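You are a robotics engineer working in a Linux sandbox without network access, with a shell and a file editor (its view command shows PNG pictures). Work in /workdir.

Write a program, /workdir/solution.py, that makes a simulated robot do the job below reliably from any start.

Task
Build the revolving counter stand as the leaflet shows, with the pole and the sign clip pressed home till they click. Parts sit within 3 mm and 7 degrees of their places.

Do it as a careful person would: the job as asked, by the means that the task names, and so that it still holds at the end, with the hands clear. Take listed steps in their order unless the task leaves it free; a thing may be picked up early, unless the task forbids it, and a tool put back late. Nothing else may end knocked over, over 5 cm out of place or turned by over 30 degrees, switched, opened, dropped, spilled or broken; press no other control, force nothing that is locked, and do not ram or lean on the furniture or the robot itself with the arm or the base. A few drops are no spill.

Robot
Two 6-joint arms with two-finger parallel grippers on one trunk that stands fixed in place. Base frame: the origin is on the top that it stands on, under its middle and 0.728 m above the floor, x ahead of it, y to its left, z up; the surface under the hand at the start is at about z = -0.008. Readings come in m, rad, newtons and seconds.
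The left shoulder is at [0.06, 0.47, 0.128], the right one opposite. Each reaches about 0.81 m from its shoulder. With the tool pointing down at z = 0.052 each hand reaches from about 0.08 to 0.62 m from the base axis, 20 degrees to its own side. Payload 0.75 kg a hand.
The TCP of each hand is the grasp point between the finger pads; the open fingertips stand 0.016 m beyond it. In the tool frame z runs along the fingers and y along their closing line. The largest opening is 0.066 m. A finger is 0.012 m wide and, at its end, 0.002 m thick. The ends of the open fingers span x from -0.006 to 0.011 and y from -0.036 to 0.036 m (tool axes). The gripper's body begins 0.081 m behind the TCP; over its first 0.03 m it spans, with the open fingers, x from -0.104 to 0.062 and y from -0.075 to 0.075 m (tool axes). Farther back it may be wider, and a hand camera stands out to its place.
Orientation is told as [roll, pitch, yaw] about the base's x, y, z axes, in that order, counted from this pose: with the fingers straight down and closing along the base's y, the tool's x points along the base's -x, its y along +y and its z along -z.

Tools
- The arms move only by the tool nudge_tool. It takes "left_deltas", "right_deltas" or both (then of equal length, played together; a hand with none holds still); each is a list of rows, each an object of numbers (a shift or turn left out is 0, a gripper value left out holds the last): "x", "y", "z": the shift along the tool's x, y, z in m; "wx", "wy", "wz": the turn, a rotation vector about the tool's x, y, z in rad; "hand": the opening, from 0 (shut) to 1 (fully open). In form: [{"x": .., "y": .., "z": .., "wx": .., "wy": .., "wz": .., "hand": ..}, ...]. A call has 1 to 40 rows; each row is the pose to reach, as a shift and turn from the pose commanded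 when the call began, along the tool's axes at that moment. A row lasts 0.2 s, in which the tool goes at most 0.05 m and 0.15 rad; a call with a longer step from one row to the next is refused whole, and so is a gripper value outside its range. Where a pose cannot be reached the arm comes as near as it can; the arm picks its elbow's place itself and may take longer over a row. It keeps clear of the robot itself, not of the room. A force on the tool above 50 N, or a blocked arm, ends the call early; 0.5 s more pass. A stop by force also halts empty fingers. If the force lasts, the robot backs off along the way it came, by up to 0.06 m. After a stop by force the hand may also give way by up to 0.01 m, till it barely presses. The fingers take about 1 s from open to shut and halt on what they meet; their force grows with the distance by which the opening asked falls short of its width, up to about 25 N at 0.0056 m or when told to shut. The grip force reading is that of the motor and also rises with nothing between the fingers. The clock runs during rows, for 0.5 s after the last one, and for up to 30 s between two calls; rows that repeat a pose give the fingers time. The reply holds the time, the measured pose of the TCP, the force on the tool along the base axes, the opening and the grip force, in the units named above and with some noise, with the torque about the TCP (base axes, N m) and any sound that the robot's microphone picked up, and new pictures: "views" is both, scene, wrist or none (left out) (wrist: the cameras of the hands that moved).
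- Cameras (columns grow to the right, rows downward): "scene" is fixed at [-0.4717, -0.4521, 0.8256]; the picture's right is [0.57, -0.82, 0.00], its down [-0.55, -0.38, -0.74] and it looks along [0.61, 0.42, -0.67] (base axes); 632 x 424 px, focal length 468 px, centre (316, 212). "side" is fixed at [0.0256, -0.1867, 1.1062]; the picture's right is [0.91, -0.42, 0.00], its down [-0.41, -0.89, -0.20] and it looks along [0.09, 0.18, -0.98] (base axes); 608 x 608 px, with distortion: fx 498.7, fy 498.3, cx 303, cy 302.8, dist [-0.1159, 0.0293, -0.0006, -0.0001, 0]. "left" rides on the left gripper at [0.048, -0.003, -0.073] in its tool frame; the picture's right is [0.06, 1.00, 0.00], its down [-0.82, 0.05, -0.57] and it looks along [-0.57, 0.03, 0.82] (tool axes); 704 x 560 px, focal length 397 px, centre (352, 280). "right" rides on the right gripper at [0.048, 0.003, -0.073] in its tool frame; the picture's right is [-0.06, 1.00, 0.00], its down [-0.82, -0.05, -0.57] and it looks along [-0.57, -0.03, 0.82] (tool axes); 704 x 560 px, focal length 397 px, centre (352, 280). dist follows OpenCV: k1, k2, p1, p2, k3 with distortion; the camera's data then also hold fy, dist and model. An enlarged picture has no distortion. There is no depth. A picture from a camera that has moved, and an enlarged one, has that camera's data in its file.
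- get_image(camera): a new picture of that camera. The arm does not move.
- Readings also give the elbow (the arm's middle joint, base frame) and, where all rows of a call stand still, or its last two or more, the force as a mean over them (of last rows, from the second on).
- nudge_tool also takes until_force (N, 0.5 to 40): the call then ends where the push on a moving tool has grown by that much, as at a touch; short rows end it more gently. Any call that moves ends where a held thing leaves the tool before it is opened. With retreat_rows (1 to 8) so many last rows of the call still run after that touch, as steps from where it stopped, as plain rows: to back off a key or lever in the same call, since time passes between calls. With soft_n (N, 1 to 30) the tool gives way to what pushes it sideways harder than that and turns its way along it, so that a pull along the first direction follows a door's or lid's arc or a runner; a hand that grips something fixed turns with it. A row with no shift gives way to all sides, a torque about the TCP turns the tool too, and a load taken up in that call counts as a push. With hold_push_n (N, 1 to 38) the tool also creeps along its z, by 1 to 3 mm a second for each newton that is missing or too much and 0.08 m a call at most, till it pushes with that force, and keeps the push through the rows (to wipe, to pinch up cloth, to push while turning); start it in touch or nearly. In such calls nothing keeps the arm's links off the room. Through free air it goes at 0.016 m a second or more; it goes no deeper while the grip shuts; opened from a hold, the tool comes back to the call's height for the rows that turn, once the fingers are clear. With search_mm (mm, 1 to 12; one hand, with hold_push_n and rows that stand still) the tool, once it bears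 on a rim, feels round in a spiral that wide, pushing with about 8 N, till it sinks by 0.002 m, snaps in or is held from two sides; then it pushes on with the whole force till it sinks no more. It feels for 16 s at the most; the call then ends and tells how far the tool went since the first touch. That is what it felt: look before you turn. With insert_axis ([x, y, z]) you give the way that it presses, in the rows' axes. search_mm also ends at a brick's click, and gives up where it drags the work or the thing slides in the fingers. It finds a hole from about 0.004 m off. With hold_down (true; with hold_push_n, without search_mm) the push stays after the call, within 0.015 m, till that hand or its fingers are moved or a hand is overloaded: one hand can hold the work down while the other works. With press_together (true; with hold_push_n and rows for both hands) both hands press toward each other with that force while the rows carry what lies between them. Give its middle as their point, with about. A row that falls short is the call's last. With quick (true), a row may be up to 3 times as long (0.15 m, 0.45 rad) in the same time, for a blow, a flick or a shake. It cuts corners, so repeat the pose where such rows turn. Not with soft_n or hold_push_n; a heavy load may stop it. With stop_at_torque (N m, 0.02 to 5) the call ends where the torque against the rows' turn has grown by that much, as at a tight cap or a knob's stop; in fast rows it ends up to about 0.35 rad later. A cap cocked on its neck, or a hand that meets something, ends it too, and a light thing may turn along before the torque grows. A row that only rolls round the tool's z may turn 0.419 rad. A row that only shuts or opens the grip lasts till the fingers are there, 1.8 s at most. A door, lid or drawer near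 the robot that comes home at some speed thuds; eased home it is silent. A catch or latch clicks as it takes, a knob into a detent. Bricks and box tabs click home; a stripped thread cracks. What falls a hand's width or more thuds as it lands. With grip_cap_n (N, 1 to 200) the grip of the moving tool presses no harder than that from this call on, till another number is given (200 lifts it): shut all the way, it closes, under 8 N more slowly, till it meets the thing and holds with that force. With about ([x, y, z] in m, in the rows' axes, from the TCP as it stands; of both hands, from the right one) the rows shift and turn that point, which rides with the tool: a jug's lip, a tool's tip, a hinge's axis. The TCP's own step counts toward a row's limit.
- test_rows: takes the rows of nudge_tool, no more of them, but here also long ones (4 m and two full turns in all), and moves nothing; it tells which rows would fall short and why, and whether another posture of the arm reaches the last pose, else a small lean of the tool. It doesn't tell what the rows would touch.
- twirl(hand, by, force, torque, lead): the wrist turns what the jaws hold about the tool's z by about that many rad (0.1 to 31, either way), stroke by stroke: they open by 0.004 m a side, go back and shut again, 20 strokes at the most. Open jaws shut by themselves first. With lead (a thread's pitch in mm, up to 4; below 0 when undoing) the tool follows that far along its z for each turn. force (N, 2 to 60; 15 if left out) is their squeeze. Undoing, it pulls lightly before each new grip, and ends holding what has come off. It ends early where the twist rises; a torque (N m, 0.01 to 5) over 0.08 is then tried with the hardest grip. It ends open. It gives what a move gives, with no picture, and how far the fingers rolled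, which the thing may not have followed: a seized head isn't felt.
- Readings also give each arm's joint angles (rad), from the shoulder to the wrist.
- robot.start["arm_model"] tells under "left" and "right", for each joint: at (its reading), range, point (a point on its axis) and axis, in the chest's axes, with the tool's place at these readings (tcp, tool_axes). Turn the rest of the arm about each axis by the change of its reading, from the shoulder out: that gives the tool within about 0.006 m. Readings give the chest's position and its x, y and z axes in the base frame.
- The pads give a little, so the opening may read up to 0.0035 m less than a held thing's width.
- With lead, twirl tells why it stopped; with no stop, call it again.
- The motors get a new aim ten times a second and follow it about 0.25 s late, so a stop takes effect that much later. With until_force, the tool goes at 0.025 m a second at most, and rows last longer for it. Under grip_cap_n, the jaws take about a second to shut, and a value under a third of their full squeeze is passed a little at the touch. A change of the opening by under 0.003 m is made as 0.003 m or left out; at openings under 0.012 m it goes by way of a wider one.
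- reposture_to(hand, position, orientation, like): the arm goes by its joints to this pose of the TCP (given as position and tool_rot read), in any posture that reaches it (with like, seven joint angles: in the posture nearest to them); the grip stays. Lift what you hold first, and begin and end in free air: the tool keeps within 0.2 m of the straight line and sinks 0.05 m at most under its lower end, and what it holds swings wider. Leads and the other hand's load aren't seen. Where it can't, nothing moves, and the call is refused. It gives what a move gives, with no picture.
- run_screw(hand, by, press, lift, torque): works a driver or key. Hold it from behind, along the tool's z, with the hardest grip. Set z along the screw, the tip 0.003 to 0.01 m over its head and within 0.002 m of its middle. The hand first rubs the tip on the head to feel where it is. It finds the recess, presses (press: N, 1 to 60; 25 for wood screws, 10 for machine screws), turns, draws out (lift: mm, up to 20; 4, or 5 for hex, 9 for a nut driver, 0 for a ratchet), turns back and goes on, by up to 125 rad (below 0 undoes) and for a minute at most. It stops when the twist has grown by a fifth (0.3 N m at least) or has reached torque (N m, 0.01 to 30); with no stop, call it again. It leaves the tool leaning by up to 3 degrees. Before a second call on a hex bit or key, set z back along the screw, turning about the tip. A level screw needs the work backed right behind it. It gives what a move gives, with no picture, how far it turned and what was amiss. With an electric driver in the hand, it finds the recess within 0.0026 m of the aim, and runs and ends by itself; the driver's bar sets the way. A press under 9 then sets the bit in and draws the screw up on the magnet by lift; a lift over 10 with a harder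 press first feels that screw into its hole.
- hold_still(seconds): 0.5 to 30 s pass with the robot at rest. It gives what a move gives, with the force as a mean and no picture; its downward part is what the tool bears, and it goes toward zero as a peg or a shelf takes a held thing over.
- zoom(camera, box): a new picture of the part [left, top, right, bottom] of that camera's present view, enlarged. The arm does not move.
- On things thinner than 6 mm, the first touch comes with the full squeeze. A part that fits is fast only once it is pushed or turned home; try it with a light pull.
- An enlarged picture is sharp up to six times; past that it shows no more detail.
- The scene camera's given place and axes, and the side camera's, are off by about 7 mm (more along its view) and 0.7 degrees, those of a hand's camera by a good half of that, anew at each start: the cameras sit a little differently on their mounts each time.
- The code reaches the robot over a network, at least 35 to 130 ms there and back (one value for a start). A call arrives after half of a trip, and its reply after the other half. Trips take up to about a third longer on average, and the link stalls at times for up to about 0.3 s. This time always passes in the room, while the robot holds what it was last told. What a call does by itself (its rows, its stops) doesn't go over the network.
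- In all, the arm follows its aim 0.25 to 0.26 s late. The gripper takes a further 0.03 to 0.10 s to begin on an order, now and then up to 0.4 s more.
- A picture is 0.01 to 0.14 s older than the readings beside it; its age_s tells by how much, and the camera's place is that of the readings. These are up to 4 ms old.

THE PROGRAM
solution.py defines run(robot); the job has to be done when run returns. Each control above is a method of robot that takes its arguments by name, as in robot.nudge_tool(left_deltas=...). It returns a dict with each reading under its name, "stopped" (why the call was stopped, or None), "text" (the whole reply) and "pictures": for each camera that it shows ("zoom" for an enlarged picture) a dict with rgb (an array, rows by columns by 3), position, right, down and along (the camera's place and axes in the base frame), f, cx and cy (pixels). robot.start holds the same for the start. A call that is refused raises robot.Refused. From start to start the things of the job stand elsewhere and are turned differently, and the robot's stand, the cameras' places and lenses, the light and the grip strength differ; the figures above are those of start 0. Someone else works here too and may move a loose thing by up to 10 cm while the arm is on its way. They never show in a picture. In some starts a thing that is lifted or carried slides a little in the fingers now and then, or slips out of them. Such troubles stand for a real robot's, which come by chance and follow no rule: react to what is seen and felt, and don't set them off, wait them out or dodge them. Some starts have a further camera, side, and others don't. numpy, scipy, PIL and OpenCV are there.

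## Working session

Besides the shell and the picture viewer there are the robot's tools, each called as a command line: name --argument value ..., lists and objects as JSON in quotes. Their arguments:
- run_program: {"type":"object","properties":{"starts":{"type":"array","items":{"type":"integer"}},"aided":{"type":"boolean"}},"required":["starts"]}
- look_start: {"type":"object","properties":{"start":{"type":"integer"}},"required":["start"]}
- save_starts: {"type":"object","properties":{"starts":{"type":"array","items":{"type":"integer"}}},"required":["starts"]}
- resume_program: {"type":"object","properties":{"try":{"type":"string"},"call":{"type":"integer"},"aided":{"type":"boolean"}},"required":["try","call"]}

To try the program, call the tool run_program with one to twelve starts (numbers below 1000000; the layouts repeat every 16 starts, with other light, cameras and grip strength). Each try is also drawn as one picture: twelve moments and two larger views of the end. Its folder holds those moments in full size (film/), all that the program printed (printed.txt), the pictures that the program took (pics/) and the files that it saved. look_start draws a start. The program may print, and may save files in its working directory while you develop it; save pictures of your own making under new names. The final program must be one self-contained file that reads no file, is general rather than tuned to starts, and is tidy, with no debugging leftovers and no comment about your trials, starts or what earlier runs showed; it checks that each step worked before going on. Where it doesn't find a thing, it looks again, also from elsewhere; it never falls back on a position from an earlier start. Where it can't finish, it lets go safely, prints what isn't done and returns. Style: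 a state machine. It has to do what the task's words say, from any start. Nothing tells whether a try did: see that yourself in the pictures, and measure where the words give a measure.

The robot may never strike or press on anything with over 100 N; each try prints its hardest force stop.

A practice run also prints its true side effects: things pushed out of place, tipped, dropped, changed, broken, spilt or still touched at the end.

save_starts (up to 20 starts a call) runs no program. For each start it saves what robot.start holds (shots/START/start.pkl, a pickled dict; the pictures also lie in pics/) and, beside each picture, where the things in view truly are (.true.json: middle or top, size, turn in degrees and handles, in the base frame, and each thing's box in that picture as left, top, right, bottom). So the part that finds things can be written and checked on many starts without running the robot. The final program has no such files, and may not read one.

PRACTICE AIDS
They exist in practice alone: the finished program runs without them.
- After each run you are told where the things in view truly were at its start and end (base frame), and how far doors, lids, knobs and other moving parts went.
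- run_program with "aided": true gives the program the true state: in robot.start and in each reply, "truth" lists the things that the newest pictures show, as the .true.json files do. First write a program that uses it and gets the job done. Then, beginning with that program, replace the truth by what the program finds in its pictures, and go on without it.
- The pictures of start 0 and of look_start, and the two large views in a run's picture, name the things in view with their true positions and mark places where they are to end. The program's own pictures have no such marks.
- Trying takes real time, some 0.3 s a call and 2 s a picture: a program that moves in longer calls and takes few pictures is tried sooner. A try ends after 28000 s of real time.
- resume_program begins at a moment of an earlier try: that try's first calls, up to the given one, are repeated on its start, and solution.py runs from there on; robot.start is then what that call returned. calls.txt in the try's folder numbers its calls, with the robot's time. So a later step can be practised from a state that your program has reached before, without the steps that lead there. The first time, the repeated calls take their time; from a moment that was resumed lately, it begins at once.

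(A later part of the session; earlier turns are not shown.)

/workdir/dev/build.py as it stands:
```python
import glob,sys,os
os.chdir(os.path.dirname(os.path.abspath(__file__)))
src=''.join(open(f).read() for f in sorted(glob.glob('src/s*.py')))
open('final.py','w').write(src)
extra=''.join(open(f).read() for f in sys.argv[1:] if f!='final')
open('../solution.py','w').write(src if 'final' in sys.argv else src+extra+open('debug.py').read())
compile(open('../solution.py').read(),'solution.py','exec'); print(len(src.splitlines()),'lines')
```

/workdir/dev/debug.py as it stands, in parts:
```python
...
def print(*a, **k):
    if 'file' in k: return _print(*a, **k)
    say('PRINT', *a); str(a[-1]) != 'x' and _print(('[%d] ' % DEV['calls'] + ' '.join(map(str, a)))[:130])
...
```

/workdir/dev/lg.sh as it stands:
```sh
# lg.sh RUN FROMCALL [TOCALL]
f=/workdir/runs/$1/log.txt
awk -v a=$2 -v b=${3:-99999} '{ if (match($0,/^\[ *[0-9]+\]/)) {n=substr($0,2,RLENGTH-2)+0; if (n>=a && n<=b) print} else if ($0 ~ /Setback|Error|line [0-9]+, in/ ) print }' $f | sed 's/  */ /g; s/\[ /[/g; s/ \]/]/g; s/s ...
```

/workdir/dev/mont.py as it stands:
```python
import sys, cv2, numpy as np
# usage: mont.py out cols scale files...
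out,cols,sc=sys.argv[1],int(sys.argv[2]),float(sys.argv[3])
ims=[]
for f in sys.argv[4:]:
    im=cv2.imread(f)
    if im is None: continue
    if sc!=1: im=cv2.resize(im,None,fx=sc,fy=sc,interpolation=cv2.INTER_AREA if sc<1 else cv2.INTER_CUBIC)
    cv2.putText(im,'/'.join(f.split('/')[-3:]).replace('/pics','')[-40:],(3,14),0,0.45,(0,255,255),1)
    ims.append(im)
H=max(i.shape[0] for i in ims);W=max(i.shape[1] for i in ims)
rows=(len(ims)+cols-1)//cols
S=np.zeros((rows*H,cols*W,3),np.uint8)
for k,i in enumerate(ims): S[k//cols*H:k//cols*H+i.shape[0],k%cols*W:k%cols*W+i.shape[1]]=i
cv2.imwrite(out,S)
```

run_program --starts '[148,150,153]' --aided true

```text
start 148: the program ran to its end; ended at 308 s after 198 calls; force stops 0; side effects: none; picture: runs/048_start148/film.png
truly, at the start (base frame, m): cast stand foot middle [0.178, 0.032, 0.022], turned -105.0 degrees; bearing ring middle [0.042, 0.231, 0.002], turned -91.0 degrees; hook hub middle [0.141, 0.338, 0.01], turned -32.0 degrees; display hook middle [0.083, -0.161, 0.023], turned 2.0 degrees; display hook middle [0.085, -0.211, 0.023], turned 2.0 degrees; display hook middle [0.087, -0.261, 0.023], turned 2.0 degrees; display hook middle [0.089, -0.311, 0.023], turned 2.0 degrees; sign card middle [0.242, -0.269, 0.036], turned -88.0 degrees; stand pole middle [0.232, 0.241, 0.131], turned -88.0 degrees; sign clip middle [0.167, -0.138, 0.015], turned -101.0 degrees; leaflet middle [0.458, -0.222, 0.122], turned -75.0 degrees; carton of carded spares middle [0.5, 0.542, 0.045], turned -92.0 degrees
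truly, at the end (base frame, m): cast stand foot middle [0.178, 0.032, 0.022], turned -105.0 degrees; bearing ring middle [0.042, 0.231, 0.002], turned -91.0 degrees; hook hub middle [0.141, 0.338, 0.01], turned -32.0 degrees; display hook middle [0.083, -0.161, 0.023], turned 2.0 degrees; display hook middle [0.085, -0.211, 0.023], turned 2.0 degrees; display hook middle [0.087, -0.261, 0.023], turned 2.0 degrees; display hook middle [0.089, -0.311, 0.023], turned 2.0 degrees; sign card middle [0.242, -0.269, 0.036], turned -88.0 degrees; stand pole middle [0.232, 0.24, 0.131], turned -92.0 degrees; sign clip middle [0.167, -0.138, 0.015], turned -101.0 degrees; leaflet middle [0.458, -0.222, 0.122], turned -75.0 degrees
[43] Setback: forced
[55] Setback: forced
[67] Setback: forced
[79] Setback: forced
[91] Setback: forced
[129] Setback: forced
[141] Setback: forced
[153] Setback: forced
[165] Setback: forced
[177] Setback: forced
[198] Not fitted: pole, bearing ring, hub, hook, hook, hook, hook, sign clip, sign card

start 150: the program ran to its end; ended at 290 s after 201 calls; force stops 0; side effects: none; picture: runs/048_start150/film.png
truly, at the start (base frame, m): cast stand foot middle [0.162, 0.101, 0.025], turned -84.0 degrees; bearing ring middle [0.013, 0.176, 0.005], turned -63.0 degrees; hook hub middle [0.199, 0.38, 0.013], turned -41.0 degrees; display hook middle [0.088, -0.142, 0.026], turned 4.0 degrees; display hook middle [0.092, -0.192, 0.026], turned 4.0 degrees; display hook middle [0.096, -0.243, 0.026], turned 4.0 degrees; display hook middle [0.099, -0.293, 0.026], turned 4.0 degrees; sign card middle [0.25, -0.246, 0.039], turned -86.0 degrees; stand pole middle [0.224, 0.264, 0.136], turned -86.0 degrees; sign clip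 middle [0.187, -0.076, 0.018], turned -83.0 degrees; leaflet middle [0.44, -0.166, 0.132], turned -92.0 degrees; carton of carded spares middle [0.481, 0.574, 0.105], turned -3.0 degrees
truly, at the end (base frame, m): cast stand foot middle [0.162, 0.101, 0.025], turned -84.0 degrees; bearing ring middle [0.013, 0.176, 0.005], turned -63.0 degrees; hook hub middle [0.199, 0.38, 0.013], turned -41.0 degrees; display hook middle [0.088, -0.142, 0.026], turned 4.0 degrees; display hook middle [0.092, -0.192, 0.026], turned 4.0 degrees; display hook middle [0.096, -0.243, 0.026], turned 4.0 degrees; display hook middle [0.099, -0.293, 0.026], turned 4.0 degrees; sign card middle [0.25, -0.246, 0.039], turned -86.0 degrees; stand pole middle [0.224, 0.264, 0.136], turned -88.0 degrees; sign clip middle [0.187, -0.076, 0.018], turned -83.0 degrees; leaflet middle [0.44, -0.166, 0.132], turned -92.0 degrees
[43] Setback: forced
[55] Setback: forced
[67] Setback: forced
[79] Setback: forced
[91] Setback: forced
[130] Setback: forced
[142] Setback: forced
[154] Setback: forced
[166] Setback: forced
[178] Setback: forced
[201] Not fitted: pole, bearing ring, hub, hook, hook, hook, hook, sign clip, sign card

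start 153: the program ran to its end; ended at 305 s after 214 calls; force stops 0; side effects: none; picture: runs/048_start153/film.png
truly, at the start (base frame, m): cast stand foot middle [0.199, 0.068, 0.026], turned -80.0 degrees; bearing ring middle [0.052, 0.27, 0.005], turned -63.0 degrees; hook hub middle [0.213, 0.401, 0.013], turned -69.0 degrees; display hook middle [0.11, -0.123, 0.026], turned 3.0 degrees; display hook middle [0.113, -0.174, 0.026], turned 3.0 degrees; display hook middle [0.116, -0.225, 0.026], turned 3.0 degrees; display hook middle [0.119, -0.277, 0.026], turned 3.0 degrees; sign card middle [0.27, -0.231, 0.04], turned -87.0 degrees; stand pole middle [0.252, 0.279, 0.138], turned -87.0 degrees; sign clip middle [0.263, -0.095, 0.019], turned -83.0 degrees; leaflet middle [0.479, -0.074, 0.134], turned -74.0 degrees; carton of carded spares middle [0.515, 0.585, 0.046], turned -91.0 degrees
truly, at the end (base frame, m): cast stand foot middle [0.199, 0.068, 0.026], turned -80.0 degrees; bearing ring middle [0.052, 0.27, 0.005], turned -63.0 degrees; hook hub middle [0.213, 0.401, 0.013], turned -69.0 degrees; display hook middle [0.11, -0.123, 0.026], turned 3.0 degrees; display hook middle [0.113, -0.174, 0.026], turned 3.0 degrees; display hook middle [0.116, -0.225, 0.026], turned 3.0 degrees; display hook middle [0.119, -0.277, 0.026], turned 3.0 degrees; sign card middle [0.27, -0.231, 0.04], turned -87.0 degrees; stand pole middle [0.252, 0.28, 0.138], turned -87.0 degrees; sign clip middle [0.263, -0.095, 0.019], turned -83.0 degrees
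[48] Setback: forced
[60] Setback: forced
[72] Setback: forced
[84] Setback: forced
[96] Setback: forced
[137] Setback: forced
[149] Setback: forced
[161] Setback: forced
[173] Setback: forced
[185] Setback: forced
[214] Not fitted: pole, bearing ring, hub, hook, hook, hook, hook, sign clip, sign card
```

```bash
cd /workdir/dev && cp -r src src_ctx12_1 && python3 build.py && python3 cross.py 042 && rm -rf ../runs/047_*/c*.png ../runs/047_*/pics ../runs/048_*/c*.png ../runs/048_*/pics
```

```text
2241 lines
042_start164 r@298 [-0.0527 -0.0524 -0.164 ] SHORT; r@300 [-0.0593 -0.0593 -0.1037]; r@306 [-0.061   0.059   0.1336]; r@308 [ 0.0717  0.0503 -0.0698]; r@314 [-0.0614  0.0589  0.1061]; r@316 [ 0.0631  0.052  -0.0687]; r@322 [-0.1762 -0.0549 -0.0551]
2
```

run_program --starts '[171,172,173,174,175,176,177,178,179,180,181,182]' --aided true

```text
start 171: the program ran to its end; ended at 503 s after 356 calls; force stops 1, the hardest at 65 N; side effects: none; picture: runs/049_start171/film.png
truly, at the start (base frame, m): cast stand foot middle [0.184, 0.045, 0.027], turned -99.0 degrees; bearing ring middle [-0.017, 0.09, 0.006], turned -111.0 degrees; hook hub middle [0.139, 0.273, 0.014], turned -46.0 degrees; display hook middle [0.086, -0.151, 0.027], turned 4.0 degrees; display hook middle [0.09, -0.202, 0.027], turned 4.0 degrees; display hook middle [0.093, -0.253, 0.027], turned 4.0 degrees; display hook middle [0.096, -0.304, 0.027], turned 4.0 degrees; sign card middle [0.247, -0.258, 0.041], turned -86.0 degrees; stand pole middle [0.226, 0.252, 0.139], turned -86.0 degrees; sign clip middle [0.193, -0.114, 0.02], turned -107.0 degrees; leaflet middle [0.479, -0.118, 0.125], turned -72.0 degrees
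truly, at the end (base frame, m): cast stand foot middle [0.184, 0.045, 0.027], turned -99.0 degrees; bearing ring middle [0.184, 0.046, 0.207], turned 101.0 degrees; hook hub middle [0.184, 0.046, 0.228], turned 159.0 degrees; display hook middle [0.121, 0.07, 0.241], turned 159.0 degrees; display hook middle [0.209, 0.109, 0.241], turned 69.0 degrees; display hook middle [0.247, 0.02, 0.241], turned -22.0 degrees; display hook middle [0.16, -0.017, 0.241], turned -111.0 degrees; sign card middle [0.185, 0.045, 0.33], turned -111.0 degrees; stand pole middle [0.184, 0.045, 0.153], turned -107.0 degrees; sign clip middle [0.184, 0.045, 0.289], turned -111.0 degrees; leaflet middle [0.479, -0.118, 0.125], turned -72.0 degrees
[315] Setback: the right arm was stopped in row 3 (right hand): the force on the tool passed its limit at 65 N (the readings are f
[320] Setback: the sign card is not where it was
[356] The stand is built.

start 172: the program ran to its end; ended at 475 s after 366 calls; force stops 0; side effects: none; picture: runs/049_start172/film.png
truly, at the start (base frame, m): cast stand foot middle [0.19, 0.072, 0.023], turned -85.0 degrees; bearing ring middle [-0.014, 0.174, 0.004], turned -95.0 degrees; hook hub middle [0.152, 0.247, 0.011], turned -105.0 degrees; display hook middle [0.06, -0.14, 0.023], turned -6.0 degrees; display hook middle [0.056, -0.187, 0.023], turned -6.0 degrees; display hook middle [0.051, -0.234, 0.023], turned -6.0 degrees; display hook middle [0.046, -0.28, 0.023], turned -6.0 degrees; sign card middle [0.209, -0.266, 0.035], turned -96.0 degrees; stand pole middle [0.268, 0.241, 0.126], turned -96.0 degrees; sign clip middle [0.186, -0.143, 0.016], turned -86.0 degrees; leaflet middle [0.462, -0.238, 0.121],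 turned -105.0 degrees; carton of carded spares middle [0.575, 0.502, 0.103], turned 170.0 degrees
truly, at the end (base frame, m): cast stand foot middle [0.19, 0.072, 0.023], turned -85.0 degrees; bearing ring middle [0.19, 0.072, 0.188], turned -137.0 degrees; hook hub middle [0.19, 0.072, 0.207], turned 164.0 degrees; display hook middle [0.131, 0.089, 0.219], turned 164.0 degrees; display hook middle [0.208, 0.131, 0.219], turned 74.0 degrees; display hook middle [0.25, 0.054, 0.219], turned -16.0 degrees; display hook middle [0.172, 0.012, 0.219], turned -106.0 degrees; sign card middle [0.192, 0.072, 0.3], turned -106.0 degrees; stand pole middle [0.19, 0.072, 0.138], turned -119.0 degrees; sign clip middle [0.19, 0.072, 0.263], turned -106.0 degrees; leaflet middle [0.462, -0.238, 0.121], turned -105.0 degrees
[183] Setback: the right arm was stopped in row 7 (right hand): the held thing left the tool; the commanded pose is now the measur
[366] The stand is built.

start 173: the program ran to its end; ended at 499 s after 370 calls; force stops 0; side effects: none; picture: runs/049_start173/film.png
truly, at the start (base frame, m): cast stand foot middle [0.191, 0.046, 0.022], turned -85.0 degrees; bearing ring middle [0.215, 0.267, 0.004], turned -109.0 degrees; hook hub middle [0.039, 0.311, 0.01], turned -95.0 degrees; display hook middle [0.077, -0.172, 0.022], turned -6.0 degrees; display hook middle [0.072, -0.216, 0.022], turned -6.0 degrees; display hook middle [0.068, -0.26, 0.022], turned -6.0 degrees; display hook middle [0.063, -0.305, 0.022], turned -6.0 degrees; sign card middle [0.228, -0.294, 0.034], turned -96.0 degrees; stand pole middle [0.287, 0.212, 0.119], turned -96.0 degrees; sign clip middle [0.221, -0.104, 0.016], turned -81.0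 degrees; leaflet middle [0.443, -0.221, 0.131], turned -98.0 degrees; carton of carded spares middle [0.595, 0.473, 0.063], turned -100.0 degrees
truly, at the end (base frame, m): cast stand foot middle [0.191, 0.046, 0.022], turned -85.0 degrees; bearing ring middle [0.191, 0.047, 0.178], turned 160.0 degrees; hook hub middle [0.191, 0.047, 0.195], turned 70.0 degrees; display hook middle [0.136, 0.066, 0.207], turned 160.0 degrees; display hook middle [0.21, 0.102, 0.207], turned 70.0 degrees; display hook middle [0.246, 0.027, 0.207], turned -20.0 degrees; display hook middle [0.171, -0.008, 0.207], turned -110.0 degrees; sign card middle [0.192, 0.046, 0.283], turned 69.0 degrees; stand pole middle [0.191, 0.046, 0.131], turned -120.0 degrees; sign clip middle [0.191, 0.046, 0.249], turned -110.0 degrees; leaflet middle [0.443, -0.221, 0.131], turned -98.0 degrees
[370] The stand is built.

start 174: the program ran to its end; ended at 493 s after 394 calls; force stops 0; side effects: none; picture: runs/049_start174/film.png
truly, at the start (base frame, m): cast stand foot middle [0.158, 0.094, 0.016], turned -96.0 degrees; bearing ring middle [0.161, 0.233, -0.003], turned -77.0 degrees; hook hub middle [0.019, 0.337, 0.004], turned -83.0 degrees; display hook middle [0.06, -0.149, 0.016], turned -3.0 degrees; display hook middle [0.057, -0.196, 0.016], turned -3.0 degrees; display hook middle [0.055, -0.243, 0.016], turned -3.0 degrees; display hook middle [0.052, -0.291, 0.016], turned -3.0 degrees; sign card middle [0.21, -0.268, 0.028], turned -93.0 degrees; stand pole middle [0.249, 0.241, 0.119], turned -93.0 degrees; sign clip middle [0.187, -0.126, 0.009], turned -61.0 degrees; leaflet middle [0.434, -0.28, 0.131], turned -77.0 degrees; carton of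 carded spares middle [0.545, 0.515, 0.06], turned -97.0 degrees
truly, at the end (base frame, m): cast stand foot middle [0.158, 0.094, 0.016], turned -96.0 degrees; bearing ring middle [0.158, 0.094, 0.183], turned 141.0 degrees; hook hub middle [0.158, 0.094, 0.201], turned -15.0 degrees; display hook middle [0.098, 0.11, 0.214], turned 165.0 degrees; display hook middle [0.174, 0.155, 0.214], turned 75.0 degrees; display hook middle [0.219, 0.079, 0.214], turned -15.0 degrees; display hook middle [0.142, 0.034, 0.215], turned -104.0 degrees; sign card middle [0.158, 0.094, 0.295], turned -103.0 degrees; stand pole middle [0.158, 0.094, 0.132], turned -119.0 degrees; sign clip middle [0.158, 0.094, 0.258], turned -103.0 degrees; leaflet middle [0.434, -0.28, 0.131], turned -77.0 degrees
[273] Setback: the right arm was short of its aim
[281] Setback: the right arm was short of its aim
[394] The stand is built.

start 175: the program ran to its end; ended at 484 s after 359 calls; force stops 0; side effects: none; picture: runs/049_start175/film.png
truly, at the start (base frame, m): cast stand foot middle [0.17, 0.07, 0.021], turned -76.0 degrees; bearing ring middle [0.003, 0.133, 0.001], turned -78.0 degrees; hook hub middle [0.107, 0.218, 0.009], turned -83.0 degrees; display hook middle [0.08, -0.157, 0.022], turned 4.0 degrees; display hook middle [0.084, -0.206, 0.022], turned 4.0 degrees; display hook middle [0.087, -0.256, 0.022], turned 4.0 degrees; display hook middle [0.091, -0.306, 0.022], turned 4.0 degrees; sign card middle [0.243, -0.26, 0.035], turned -86.0 degrees; stand pole middle [0.217, 0.249, 0.131], turned -86.0 degrees; sign clip middle [0.205, -0.094, 0.014], turned -119.0 degrees; leaflet middle [0.396, -0.258, 0.121], turned -89.0 degrees
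truly, at the end (base frame, m): cast stand foot middle [0.17, 0.07, 0.021], turned -76.0 degrees; bearing ring middle [0.17, 0.07, 0.197], turned -137.0 degrees; hook hub middle [0.17, 0.07, 0.217], turned 163.0 degrees; display hook middle [0.107, 0.088, 0.23], turned 163.0 degrees; display hook middle [0.189, 0.133, 0.23], turned 73.0 degrees; display hook middle [0.233, 0.051, 0.23], turned -17.0 degrees; display hook middle [0.151, 0.006, 0.23], turned -106.0 degrees; sign card middle [0.168, 0.07, 0.316], turned -107.0 degrees; stand pole middle [0.17, 0.07, 0.144], turned -106.0 degrees; sign clip middle [0.17, 0.07, 0.277], turned -107.0 degrees; leaflet middle [0.396, -0.258, 0.121], turned -89.0 degrees
[359] The stand is built.

start 176: the program ran to its end; ended at 445 s after 343 calls; force stops 1, the hardest at 50 N; side effects: none; picture: runs/049_start176/film.png
truly, at the start (base frame, m): cast stand foot middle [0.186, 0.063, 0.016], turned -113.0 degrees; bearing ring middle [0.041, 0.188, -0.002], turned -108.0 degrees; hook hub middle [0.092, 0.336, 0.005], turned -42.0 degrees; display hook middle [0.087, -0.149, 0.016], turned -1.0 degrees; display hook middle [0.086, -0.194, 0.016], turned -1.0 degrees; display hook middle [0.085, -0.24, 0.016], turned -1.0 degrees; display hook middle [0.084, -0.285, 0.016], turned -1.0 degrees; sign card middle [0.244, -0.26, 0.028], turned -91.0 degrees; stand pole middle [0.266, 0.249, 0.115], turned -91.0 degrees; sign clip middle [0.164, -0.162, 0.01], turned -83.0 degrees; leaflet middle [0.423, -0.351, 0.134], turned -101.0 degrees; carton of carded spares middle [0.553, 0.533, 0.042], turned -95.0 degrees
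truly, at the end (base frame, m): cast stand foot middle [0.186, 0.063, 0.016], turned -113.0 degrees; bearing ring middle [0.186, 0.063, 0.175], turned 132.0 degrees; hook hub middle [0.186, 0.063, 0.193], turned 68.0 degrees; display hook middle [0.13, 0.085, 0.204], turned 158.0 degrees; display hook middle [0.207, 0.118, 0.204], turned 68.0 degrees; display hook middle [0.241, 0.042, 0.205], turned -21.0 degrees; display hook middle [0.164, 0.008, 0.204], turned -112.0 degrees; sign card middle [0.187, 0.063, 0.282], turned -111.0 degrees; stand pole middle [0.186, 0.063, 0.127], turned -118.0 degrees; sign clip middle [0.186, 0.063, 0.247], turned -111.0 degrees; leaflet middle [0.423, -0.351, 0.134], turned -101.0 degrees
[304] While pressing, the right arm was stopped in row 4 (right hand): the force on the tool passed its limit at 50 N (the reading
[343] The stand is built.

start 177: the program ran to its end; ended at 472 s after 346 calls; force stops 0; side effects: none; picture: runs/049_start177/film.png
truly, at the start (base frame, m): cast stand foot middle [0.156, 0.086, 0.016], turned -98.0 degrees; bearing ring middle [-0.004, 0.162, -0.003], turned -74.0 degrees; hook hub middle [0.026, 0.296, 0.004], turned -36.0 degrees; display hook middle [0.088, -0.159, 0.016], turned 7.0 degrees; display hook middle [0.093, -0.205, 0.016], turned 7.0 degrees; display hook middle [0.099, -0.252, 0.016], turned 7.0 degrees; display hook middle [0.105, -0.299, 0.016], turned 7.0 degrees; sign card middle [0.257, -0.25, 0.029], turned -83.0 degrees; stand pole middle [0.208, 0.258, 0.119], turned -83.0 degrees; sign clip middle [0.117, -0.089, 0.01], turned -99.0 degrees; leaflet middle [0.452, -0.208, 0.125], turned -92.0 degrees
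truly, at the end (base frame, m): cast stand foot middle [0.156, 0.086, 0.016], turned -98.0 degrees; bearing ring middle [0.156, 0.086, 0.181], turned -138.0 degrees; hook hub middle [0.156, 0.086, 0.2], turned -17.0 degrees; display hook middle [0.097, 0.104, 0.212], turned 163.0 degrees; display hook middle [0.174, 0.145, 0.212], turned 73.0 degrees; display hook middle [0.215, 0.068, 0.212], turned -17.0 degrees; display hook middle [0.138, 0.027, 0.212], turned -107.0 degrees; sign card middle [0.157, 0.085, 0.293], turned -108.0 degrees; stand pole middle [0.156, 0.086, 0.131], turned -110.0 degrees; sign clip middle [0.156, 0.086, 0.256], turned -108.0 degrees; leaflet middle [0.452, -0.208, 0.125], turned -92.0 degrees
[346] The stand is built.

start 178: the program ran to its end; ended at 442 s after 357 calls; force stops 0; side effects: none; picture: runs/049_start178/film.png
truly, at the start (base frame, m): cast stand foot middle [0.179, 0.067, 0.018], turned -81.0 degrees; bearing ring middle [0.135, 0.202, -0.001], turned -100.0 degrees; hook hub middle [0.074, 0.293, 0.006], turned -48.0 degrees; display hook middle [0.096, -0.158, 0.019], turned 0.0 degrees; display hook middle [0.096, -0.208, 0.019], turned 0.0 degrees; display hook middle [0.096, -0.257, 0.019], turned 0.0 degrees; display hook middle [0.097, -0.307, 0.019], turned 0.0 degrees; sign card middle [0.251, -0.272, 0.032], turned -90.0 degrees; stand pole middle [0.262, 0.238, 0.127], turned -90.0 degrees; sign clip middle [0.239, -0.094, 0.012], turned -110.0 degrees; leaflet middle [0.41, -0.336, 0.136], turned -84.0 degrees; carton of carded spares middle [0.541, 0.529, 0.04], turned -94.0 degrees
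truly, at the end (base frame, m): cast stand foot middle [0.179, 0.067, 0.018], turned -81.0 degrees; bearing ring middle [0.179, 0.067, 0.193], turned -163.0 degrees; hook hub middle [0.178, 0.067, 0.213], turned 75.0 degrees; display hook middle [0.115, 0.084, 0.226], turned 165.0 degrees; display hook middle [0.195, 0.131, 0.226], turned 75.0 degrees; display hook middle [0.241, 0.051, 0.226], turned -15.0 degrees; display hook middle [0.161, 0.004, 0.226], turned -105.0 degrees; sign card middle [0.18, 0.067, 0.311], turned -105.0 degrees; stand pole middle [0.179, 0.067, 0.14], turned -119.0 degrees; sign clip middle [0.179, 0.067, 0.272], turned -105.0 degrees; leaflet middle [0.41, -0.336, 0.136], turned -84.0 degrees
[357] The stand is built.

start 179: the program ran to its end; ended at 1086 s after 686 calls; force stops 0; side effects: none; picture: runs/049_start179/film.png
truly, at the start (base frame, m): cast stand foot middle [0.132, 0.137, 0.015], turned -94.0 degrees; bearing ring middle [0.036, 0.291, -0.004], turned -119.0 degrees; hook hub middle [0.161, 0.297, 0.003], turned -42.0 degrees; display hook middle [0.076, -0.095, 0.016], turned -1.0 degrees; display hook middle [0.076, -0.143, 0.016], turned -1.0 degrees; display hook middle [0.075, -0.191, 0.016], turned -1.0 degrees; display hook middle [0.075, -0.239, 0.016], turned -1.0 degrees; sign card middle [0.232, -0.209, 0.028], turned -91.0 degrees; stand pole middle [0.248, 0.301, 0.121], turned -91.0 degrees; sign clip middle [0.169, -0.058, 0.009], turned -108.0 degrees; leaflet middle [0.426, -0.243, 0.123], turned -108.0 degrees; carton of carded spares middle [0.53, 0.589, 0.056], turned -95.0 degrees
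truly, at the end (base frame, m): cast stand foot middle [0.132, 0.137, 0.015], turned -94.0 degrees; bearing ring middle [0.132, 0.136, 0.185], turned -14.0 degrees; hook hub middle [0.132, 0.136, 0.204], turned 76.0 degrees; display hook middle [0.07, 0.15, 0.216], turned 166.0 degrees; display hook middle [0.146, 0.198, 0.216], turned 76.0 degrees; display hook middle [0.193, 0.121, 0.216], turned -14.0 degrees; display hook middle [0.117, 0.074, 0.216], turned -104.0 degrees; sign card middle [0.133, 0.136, 0.299], turned -102.0 degrees; stand pole middle [0.132, 0.137, 0.134], turned -123.0 degrees; sign clip middle [0.132, 0.137, 0.262], turned -103.0 degrees; leaflet middle [0.426, -0.243, 0.123], turned -108.0 degrees
[176] Setback: the bearing ring is not where it was
[686] The stand is built.

start 180: the program ran to its end; ended at 486 s after 368 calls; force stops 0; side effects: none; picture: runs/049_start180/film.png
truly, at the start (base frame, m): cast stand foot middle [0.178, 0.032, 0.022], turned -105.0 degrees; bearing ring middle [0.042, 0.231, 0.002], turned -91.0 degrees; hook hub middle [0.141, 0.338, 0.01], turned -32.0 degrees; display hook middle [0.083, -0.161, 0.023], turned 2.0 degrees; display hook middle [0.085, -0.211, 0.023], turned 2.0 degrees; display hook middle [0.087, -0.261, 0.023], turned 2.0 degrees; display hook middle [0.089, -0.311, 0.023], turned 2.0 degrees; sign card middle [0.242, -0.269, 0.036], turned -88.0 degrees; stand pole middle [0.232, 0.241, 0.131], turned -88.0 degrees; sign clip middle [0.167, -0.138, 0.015], turned -101.0 degrees; leaflet middle [0.458, -0.222, 0.122], turned -75.0 degrees
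truly, at the end (base frame, m): cast stand foot middle [0.178, 0.032, 0.022], turned -105.0 degrees; bearing ring middle [0.178, 0.032, 0.198], turned 134.0 degrees; hook hub middle [0.178, 0.032, 0.217], turned 72.0 degrees; display hook middle [0.115, 0.053, 0.23], turned 162.0 degrees; display hook middle [0.198, 0.094, 0.231], turned 72.0 degrees; display hook middle [0.24, 0.012, 0.23], turned -18.0 degrees; display hook middle [0.157, -0.03, 0.231], turned -108.0 degrees; sign card middle [0.179, 0.032, 0.316], turned -109.0 degrees; stand pole middle [0.178, 0.032, 0.145], turned -104.0 degrees; sign clip middle [0.178, 0.032, 0.277], turned -108.0 degrees; leaflet middle [0.458, -0.222, 0.122], turned -75.0 degrees
[368] The stand is built.

start 181: the program ran to its end; ended at 454 s after 354 calls; force stops 0; side effects: none; picture: runs/049_start181/film.png
truly, at the start (base frame, m): cast stand foot middle [0.193, 0.031, 0.02], turned -128.0 degrees; bearing ring middle [0.123, 0.24, 0.002], turned -73.0 degrees; hook hub middle [0.1, 0.316, 0.009], turned -51.0 degrees; display hook middle [0.077, -0.158, 0.02], turned -5.0 degrees; display hook middle [0.073, -0.202, 0.02], turned -5.0 degrees; display hook middle [0.069, -0.247, 0.02], turned -5.0 degrees; display hook middle [0.065, -0.292, 0.02], turned -5.0 degrees; sign card middle [0.226, -0.279, 0.032], turned -95.0 degrees; stand pole middle [0.283, 0.228, 0.118], turned -95.0 degrees; sign clip middle [0.184, -0.127, 0.014], turned -79.0 degrees; leaflet middle [0.43, -0.136, 0.135], turned -98.0 degrees; carton of carded spares middle [0.587, 0.493, 0.103], turned 152.0 degrees
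truly, at the end (base frame, m): cast stand foot middle [0.193, 0.031, 0.02], turned -128.0 degrees; bearing ring middle [0.192, 0.031, 0.178], turned -138.0 degrees; hook hub middle [0.192, 0.031, 0.196], turned 72.0 degrees; display hook middle [0.136, 0.049, 0.208], turned 162.0 degrees; display hook middle [0.211, 0.087, 0.208], turned 72.0 degrees; display hook middle [0.249, 0.013, 0.208], turned -18.0 degrees; display hook middle [0.174, -0.025, 0.208], turned -108.0 degrees; sign card middle [0.192, 0.031, 0.285], turned -109.0 degrees; stand pole middle [0.193, 0.031, 0.13], turned -122.0 degrees; sign clip middle [0.193, 0.031, 0.25], turned -109.0 degrees; leaflet middle [0.43, -0.136, 0.135], turned -98.0 degrees
[354] The stand is built.

start 182: the program ran to its end; ended at 479 s after 357 calls; force stops 0; side effects: none; picture: runs/049_start182/film.png
truly, at the start (base frame, m): cast stand foot middle [0.162, 0.101, 0.025], turned -84.0 degrees; bearing ring middle [0.013, 0.176, 0.005], turned -63.0 degrees; hook hub middle [0.199, 0.38, 0.013], turned -41.0 degrees; display hook middle [0.088, -0.142, 0.026], turned 4.0 degrees; display hook middle [0.092, -0.192, 0.026], turned 4.0 degrees; display hook middle [0.096, -0.243, 0.026], turned 4.0 degrees; display hook middle [0.099, -0.293, 0.026], turned 4.0 degrees; sign card middle [0.25, -0.246, 0.039], turned -86.0 degrees; stand pole middle [0.224, 0.264, 0.136], turned -86.0 degrees; sign clip middle [0.187, -0.076, 0.018], turned -83.0 degrees; leaflet middle [0.44, -0.166, 0.132], turned -92.0 degrees; carton of carded spares middle [0.481, 0.574, 0.105], turned -2.0 degrees
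truly, at the end (base frame, m): cast stand foot middle [0.162, 0.101, 0.025], turned -84.0 degrees; bearing ring middle [0.161, 0.101, 0.203], turned -103.0 degrees; hook hub middle [0.161, 0.101, 0.223], turned -101.0 degrees; display hook middle [0.096, 0.113, 0.236], turned 169.0 degrees; display hook middle [0.173, 0.166, 0.236], turned 79.0 degrees; display hook middle [0.227, 0.089, 0.236], turned -11.0 degrees; display hook middle [0.149, 0.035, 0.236], turned -101.0 degrees; sign card middle [0.162, 0.101, 0.323], turned -101.0 degrees; stand pole middle [0.162, 0.101, 0.149], turned -106.0 degrees; sign clip middle [0.162, 0.101, 0.284], turned -101.0 degrees; leaflet middle [0.44, -0.166, 0.132], turned -92.0 degrees
[357] The stand is built.
```

```bash
cd /workdir/dev && bash lg.sh 049_start171 303 324 | cut -c1-120; grep STOPPED ../runs/049_start171/log.txt; grep -n "== \|ring\|PRINT" ../runs/049_start179/log.txt | awk -F'[][]' '$2+0<440' | cut -d: -f2- | sed 's/  */ /g' | cut -c1-130
```

```text
[303] nudge 5.0 to [-0.9 -0.4 -4.1] [-1. 0.2 0.2] h 1.6 F [-1. -3. 7.]
[304] v104 r sign clip 0.69 n 99 sur 0.1 moved [-0. 0. -0.] [0. -0. 0.] off [1.5 6.8 0.4]
[304] == press sign clip
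[305] nudge 8 to [-0.5 0.1 -2.2] [-0.5 0. 0.] h 1.8 F [-3. -14. -7.]
[306] HEARD snap
[306] nudge 14 to [-0.7 0.1 -0.7] [-0.4 0.2 -0.1] h 0.5 F [-0. -2. 3.]
[306] == release sign clip
[308] fingers 29.6 -> 29.8
[309] glide miss [0.3 0.2 0.1] [-0. 0.1 -0.1] F [2.5 15.6 5.2]
[309] == check sign clip
[311] v105 l hub 0.87 n 82 sur 0.5 moved [0.1 0.2 -0.1] [0.1 0. 0.] off [0.4 7.5 0.3]
[311] v105 l sign clip 0.87 n 186 sur 1.0 moved [-0.4 -0.2 -0.1] [0.5 -0. -0.4] off [0.9 7.7 0.1]
[311] v106 r sign clip 0.86 n 183 sur 1.3 moved [-0.3 -0.3 -0.5] [-0. 0.4 -0.2] off [0.9 7.7 0.1]
[311] == choose_hand sign card
[312] == approach sign card
[314] v107 r sign card 0.57 n 44 sur 0.7 moved [-0.6 -0.4 -0.2] [0.3 0. -0.4] off [2.1 7. 2.5]
[314] == grasp sign card
[315] STOPPED stopped in row 3 (right hand): the force on the tool passed its limit at 65 N (the readings are from after
[315] PRINT Setback: the right arm was stopped in row 3 (right hand): the force on the tool passed its limit at 65 N (th
[315] == recover sign card
[316] fingers 26.6 -> 26.0
[317] glide miss [-3.1 -0.5 -3.5] [-0.1 0.5 -0.1] F [1.6 2.5 -9.5]
[317] == choose_hand sign card
[317] == approach sign card
[320] v108 r sign card 0.53 n 166 sur 4.0 moved [0.7 -4.3 -0.4] [2.2 0.3 6.7] off [6.6 6.6 2.6]
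[320] NOT SEEN sign card 1 of 3 [0.21 0.53 0.48] max 0.53
[320] PRINT Setback: the sign card is not where it was
[320] == recover sign card
[320] == find sign card
[322] v109 r foot 0.77 n 190 sur 1.3 moved [2.4 -0.4 1.2] [0. 0. 0.] off [-0.5 8.2 -0.2]
[324] v110 r foot 0.76 n 187 sur 0.8 moved [1.3 0.2 0.1] [-0. -0. 0.] off [-0.7 7.2 -0.2]
[315] STOPPED stopped in row 3 (right hand): the force on the tool passed its limit at 65 N (the readings are from after the stop); the commanded pose is now the measured one
[ 26] == find 
[ 77] == find 
[ 80] == choose_hand pole
[ 80] == approach pole
[ 82] == grasp pole
[ 87] == lift pole
[ 89] == carry pole
[ 95] == enter pole
[101] == lower pole
[110] == press pole
[112] == release pole
[115] == check pole
[117] == find pole
[169] == find pole
[172] v073 l bearing ring share 0.89 n 71 surprise 0.2 moved [-0.4 0.5 -0. ] [0. 0. 0.] off [-4. 0.3 3.1]
[172] == choose_hand bearing ring
[172] == approach bearing ring
[174] v074 l bearing ring share 0.96 n 87 surprise 2.2 moved [2.1 2.6 1.3] [-0.1 0.2 -0. ] off [-3.2 0.9 3.4]
[174] == grasp bearing ring
[176] v075 l bearing ring REJECTED share 0.00 merit 0.00 n 86/86
[176] NOT SEEN bearing ring 2 of 3 [0. 0. 0.] max 0.00
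[176] PRINT Setback: the bearing ring is not where it was
[176] == recover bearing ring
[178] == find bearing ring
[229] == find bearing ring
[283] == find bearing ring
[336] == find bearing ring
[362] v158 l bearing ring share 0.85 n 88 surprise 0.1 moved [-0.3 0.5 -0.1] [0. 0. 0.] off [-4.2 0.6 2.7]
[362] == choose_hand bearing ring
[362] == approach bearing ring
[364] v159 l bearing ring share 0.87 n 88 surprise 1.7 moved [ 1.8 -0.6 -0.1] [0. 0. 0.] off [-3.7 -0.7 1.9]
[364] == grasp bearing ring
[366] v160 l bearing ring share 0.84 n 88 surprise 1.6 moved [ 0. -0.2 0.8] [ 0. -0.1 -0. ] off [-3.4 -0.4 1.2]
[368] == lift bearing ring
[370] v161 l bearing ring share 0.94 n 71 surprise 1.0 moved [-0.5 0. 0.8] [-0. -0.1 0. ] off [-2.9 0.5 -0. ]
[370] == carry bearing ring
[373] v162 l bearing ring share 0.89 n 70 surprise 1.1 moved [-0. 0. 0.3] [ 0. 0. -0.] off [-3.2 2.6 0.5]
[376] v163 r bearing ring share 0.83 n 63 surprise 1.0 moved [-0.5 0.6 -0.4] [ 0. -0. -0.1] off [-3.8 2.5 1. ]
[376] v164 l bearing ring share 0.90 n 70 surprise 0.6 moved [ 0.1 0. -0.1] [-0. 0. 0.] off [-3.8 2.5 0.9]
[377] == enter bearing ring
[379] v165 r bearing ring share 0.80 n 67 surprise 0.4 moved [ 0.1 -0. -0. ] [ 0. 0. -0.] off [-3.2 2.5 0.7]
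[379] v166 l bearing ring share 0.91 n 70 surprise 0.4 moved [-0. 0. 0.1] [ 0. -0. -0.] off [-3.2 2.4 0.6]
[384] == lower bearing ring
[394] v167 l bearing ring share 0.84 n 43 surprise 0.3 moved [0. 0. 0.] [ 0. 0.1 -0. ] off [-2.5 2.5 0.7]
[394] == release bearing ring
[397] == check bearing ring
[399] v168 r bearing ring share 0.88 n 73 surprise 1.4 moved [ 1. 0.1 -0.7] [-0.1 -0.2 0. ] off [-3.8 2.1 0.2]
[399] v169 l bearing ring share 0.79 n 38 surprise 0.4 moved [-0.3 -0.3 0.2] [-0.1 0.1 0. ] off [-3.8 2.2 0.2]
[399] == choose_hand hub
[400] == approach hub
[402] == grasp hub
[406] == lift hub
[408] == carry hub
[413] v174 r bearing ring share 0.89 n 73 surprise 0.9 moved [-0.4 0.6 -0.6] [ 0.1 -0.1 -0.2] off [-3.7 1.9 0.4]
[413] v175 l bearing ring share 0.87 n 61 surprise 0.7 moved [ 0.2 0.5 -0.2] [-0.2 0.2 0.1] off [-3.6 2. 0.4]
[414] == enter hub
[416] v176 r bearing ring share 0.84 n 73 surprise 1.9 moved [ 0.6 0.1 -0.5] [ 0.1 -0. -0. ] off [-3.3 1.3 -0.1]
[416] v177 l bearing ring share 0.87 n 67 surprise 0.8 moved [-0.1 0. 0.1] [-0. 0.1 0. ] off [-3.4 1.5 0. ]
[424] == lower hub
[437] == release hub
```

```bash
cd /workdir/dev && R=../runs/049_start171; python3 mont.py m.png 3 0.8 $R/v107.jpg $R/v108.jpg $R/v111.jpg $R/c314.png $R/c320.png $R/v112.jpg; bash lg.sh 049_start171 324 336 | cut -c1-120; python3 - <<'E'
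import pickle
s,log,_=pickle.load(open('/workdir/runs/049_start171/rec.pkl','rb'))
for i in range(311,322):
    n,k,r=log[i]; print(i+1,n,r.get('time'),r.get('right_position'),r.get('right_tool_rot'),r.get('right_contact_force'),r.get('right_joint angles'),[(t['centre'],t['yaw'],t['tilt']) for t in r.get('truth') or [] if t['name']=='sign card'])
print(log[314][1])
E
```

```text
[324] v110 r foot 0.76 n 187 sur 0.8 moved [1.3 0.2 0.1] [-0. -0. 0.] off [-0.7 7.2 -0.2]
[326] v111 r foot 0.79 n 46 sur 1.8 moved [-4.1 -0.6 0.2] [0.1 -0.1 0.2] off [1. 6.7 -0.1]
[326] v111 r sign card 0.83 n 149 sur 1.9 moved [-19.2 -2.3 0.6] [-0.2 3.3 -10.7] off [6.8 7.2 -0.1]
[326] == choose_hand sign card
[326] == approach sign card
[328] v112 r sign card 0.85 n 59 sur 2.9 moved [-1. -0.5 0.] [-2. -0.2 2.1] off [8.4 8.1 0.8]
[328] TRIAL sign card 1 of 2 [0.83 0.85] max 0.85
[328] == grasp sign card
[329] glide miss [1.9 -0.2 -0.2] [0.2 0.1 -0.2] F [1.6 -2. 7.]
[330] v113 r sign card 0.87 n 40 sur 1.3 moved [0.3 0.1 -1.4] [-0.2 0. 0.2] off [8.7 6.9 1.3]
[331] glide miss [0.3 0. 0.1] [0.1 -0.1 -0.] F [3.5 -1.4 7.]
[331] settle 0 from [0.3 0. 0.1] to [0.3 0. 0.1] [0.1 -0.1 -0.]
[332] fingers 0.0 -> 1.6
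[332] == lift sign card
[333] glide miss [1.1 -0.4 1.2] [0.1 0.1 0.1] F [-0.9 2.1 -10.2]
[334] == carry sign card
312 nudge_tool 437.9 [0.1771, -0.0007, 0.3423] [0.042, -0.935, 1.136] [3.4, 15.2, 6.3] [1.395, -0.108, 0.0, 1.587, -0.243, 0.754, 0.333] [([0.252, -0.257, 0.04], -86.0, 7)]
313 nudge_tool 444.3 [0.2452, -0.334, 0.0921] [-0.148, -0.958, 1.756] [1.2, 0.5, 6.6] [-0.15, -0.218, 0.0, 2.653, 1.051, 1.213, -2.491] [([0.252, -0.257, 0.04], -86.0, 7)]
314 get_image None None None None None [([0.252, -0.257, 0.04], -86.0, 7)]
315 nudge_tool 445.9 [0.2466, -0.3268, 0.0845] [-0.201, -0.958, 1.794] [-3.3, -6.5, 2.7] [-0.119, -0.195, 0.0, 2.676, 1.107, 1.164, -2.552] [([0.252, -0.257, 0.04], -86.0, 7)]
316 nudge_tool 446.8 [0.2465, -0.3268, 0.0845] [-0.198, -0.958, 1.791] [-2.9, -5.5, 1.4] [-0.119, -0.195, 0.0, 2.676, 1.107, 1.164, -2.55] [([0.252, -0.257, 0.04], -86.0, 7)]
317 nudge_tool 448.5 [0.2475, -0.3622, 0.1249] [-0.206, -0.955, 1.8] [1.6, 2.5, -9.5] [-0.3, -0.314, 0.0, 2.588, 0.941, 1.375, -2.442] [([0.252, -0.257, 0.04], -86.0, 7)]
318 reposture_to 449.4 [0.248, -0.3623, 0.1255] [-0.213, -0.953, 1.805] [1.1, -0.3, 0.8] [-0.3, -0.319, 0.0, 2.588, 0.941, 1.377, -2.44] [([0.252, -0.257, 0.04], -86.0, 7)]
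319 nudge_tool 451.1 [0.2437, -0.3257, 0.0997] [-0.12, -0.695, 1.704] [12.5, -0.1, -2.6] [0.087, -0.415, 0.0, 2.608, 0.845, 1.026, -2.058] [([0.252, -0.257, 0.04], -86.0, 7)]
320 get_image None None None None None [([0.252, -0.257, 0.04], -86.0, 7)]
321 nudge_tool 455.4 [0.1166, -0.2762, 0.3395] [-0.012, 0.258, 1.26] [-2.0, -9.7, -11.6] [1.29, -0.293, 0.0, 1.524, -0.005, 2.171, 0.024] [([0.252, -0.257, 0.04], -86.0, 7)]
322 get_image None None None None None [([0.252, -0.257, 0.04], -86.0, 7)]
{'right_deltas': [{'x': 0.0027544066309332926, 'y': 0.001562713629227247, 'z': 0.011637479563038233, 'wx': -0.0029739987797477176, 'wy': 3.9420220077726807e-05, 'wz': -0.004926785585787414}, {'x': 0.0056752101003539335, 'y': 0.0012358159292324145, 'z': 0.02246938062731424, 'wx': 9.99552895716479e-05, 'wy': -0.0014998332618403726, 'wz': -0.006022278676085437}, {'x': 0.008582965542086124, 'y': 0.0008676526703856879, 'z': 0.03328246984647987, 'wx': 0.003279593707679562, 'wy': -0.003054431015237097, 'wz': -0.00713721090966526}]}
```

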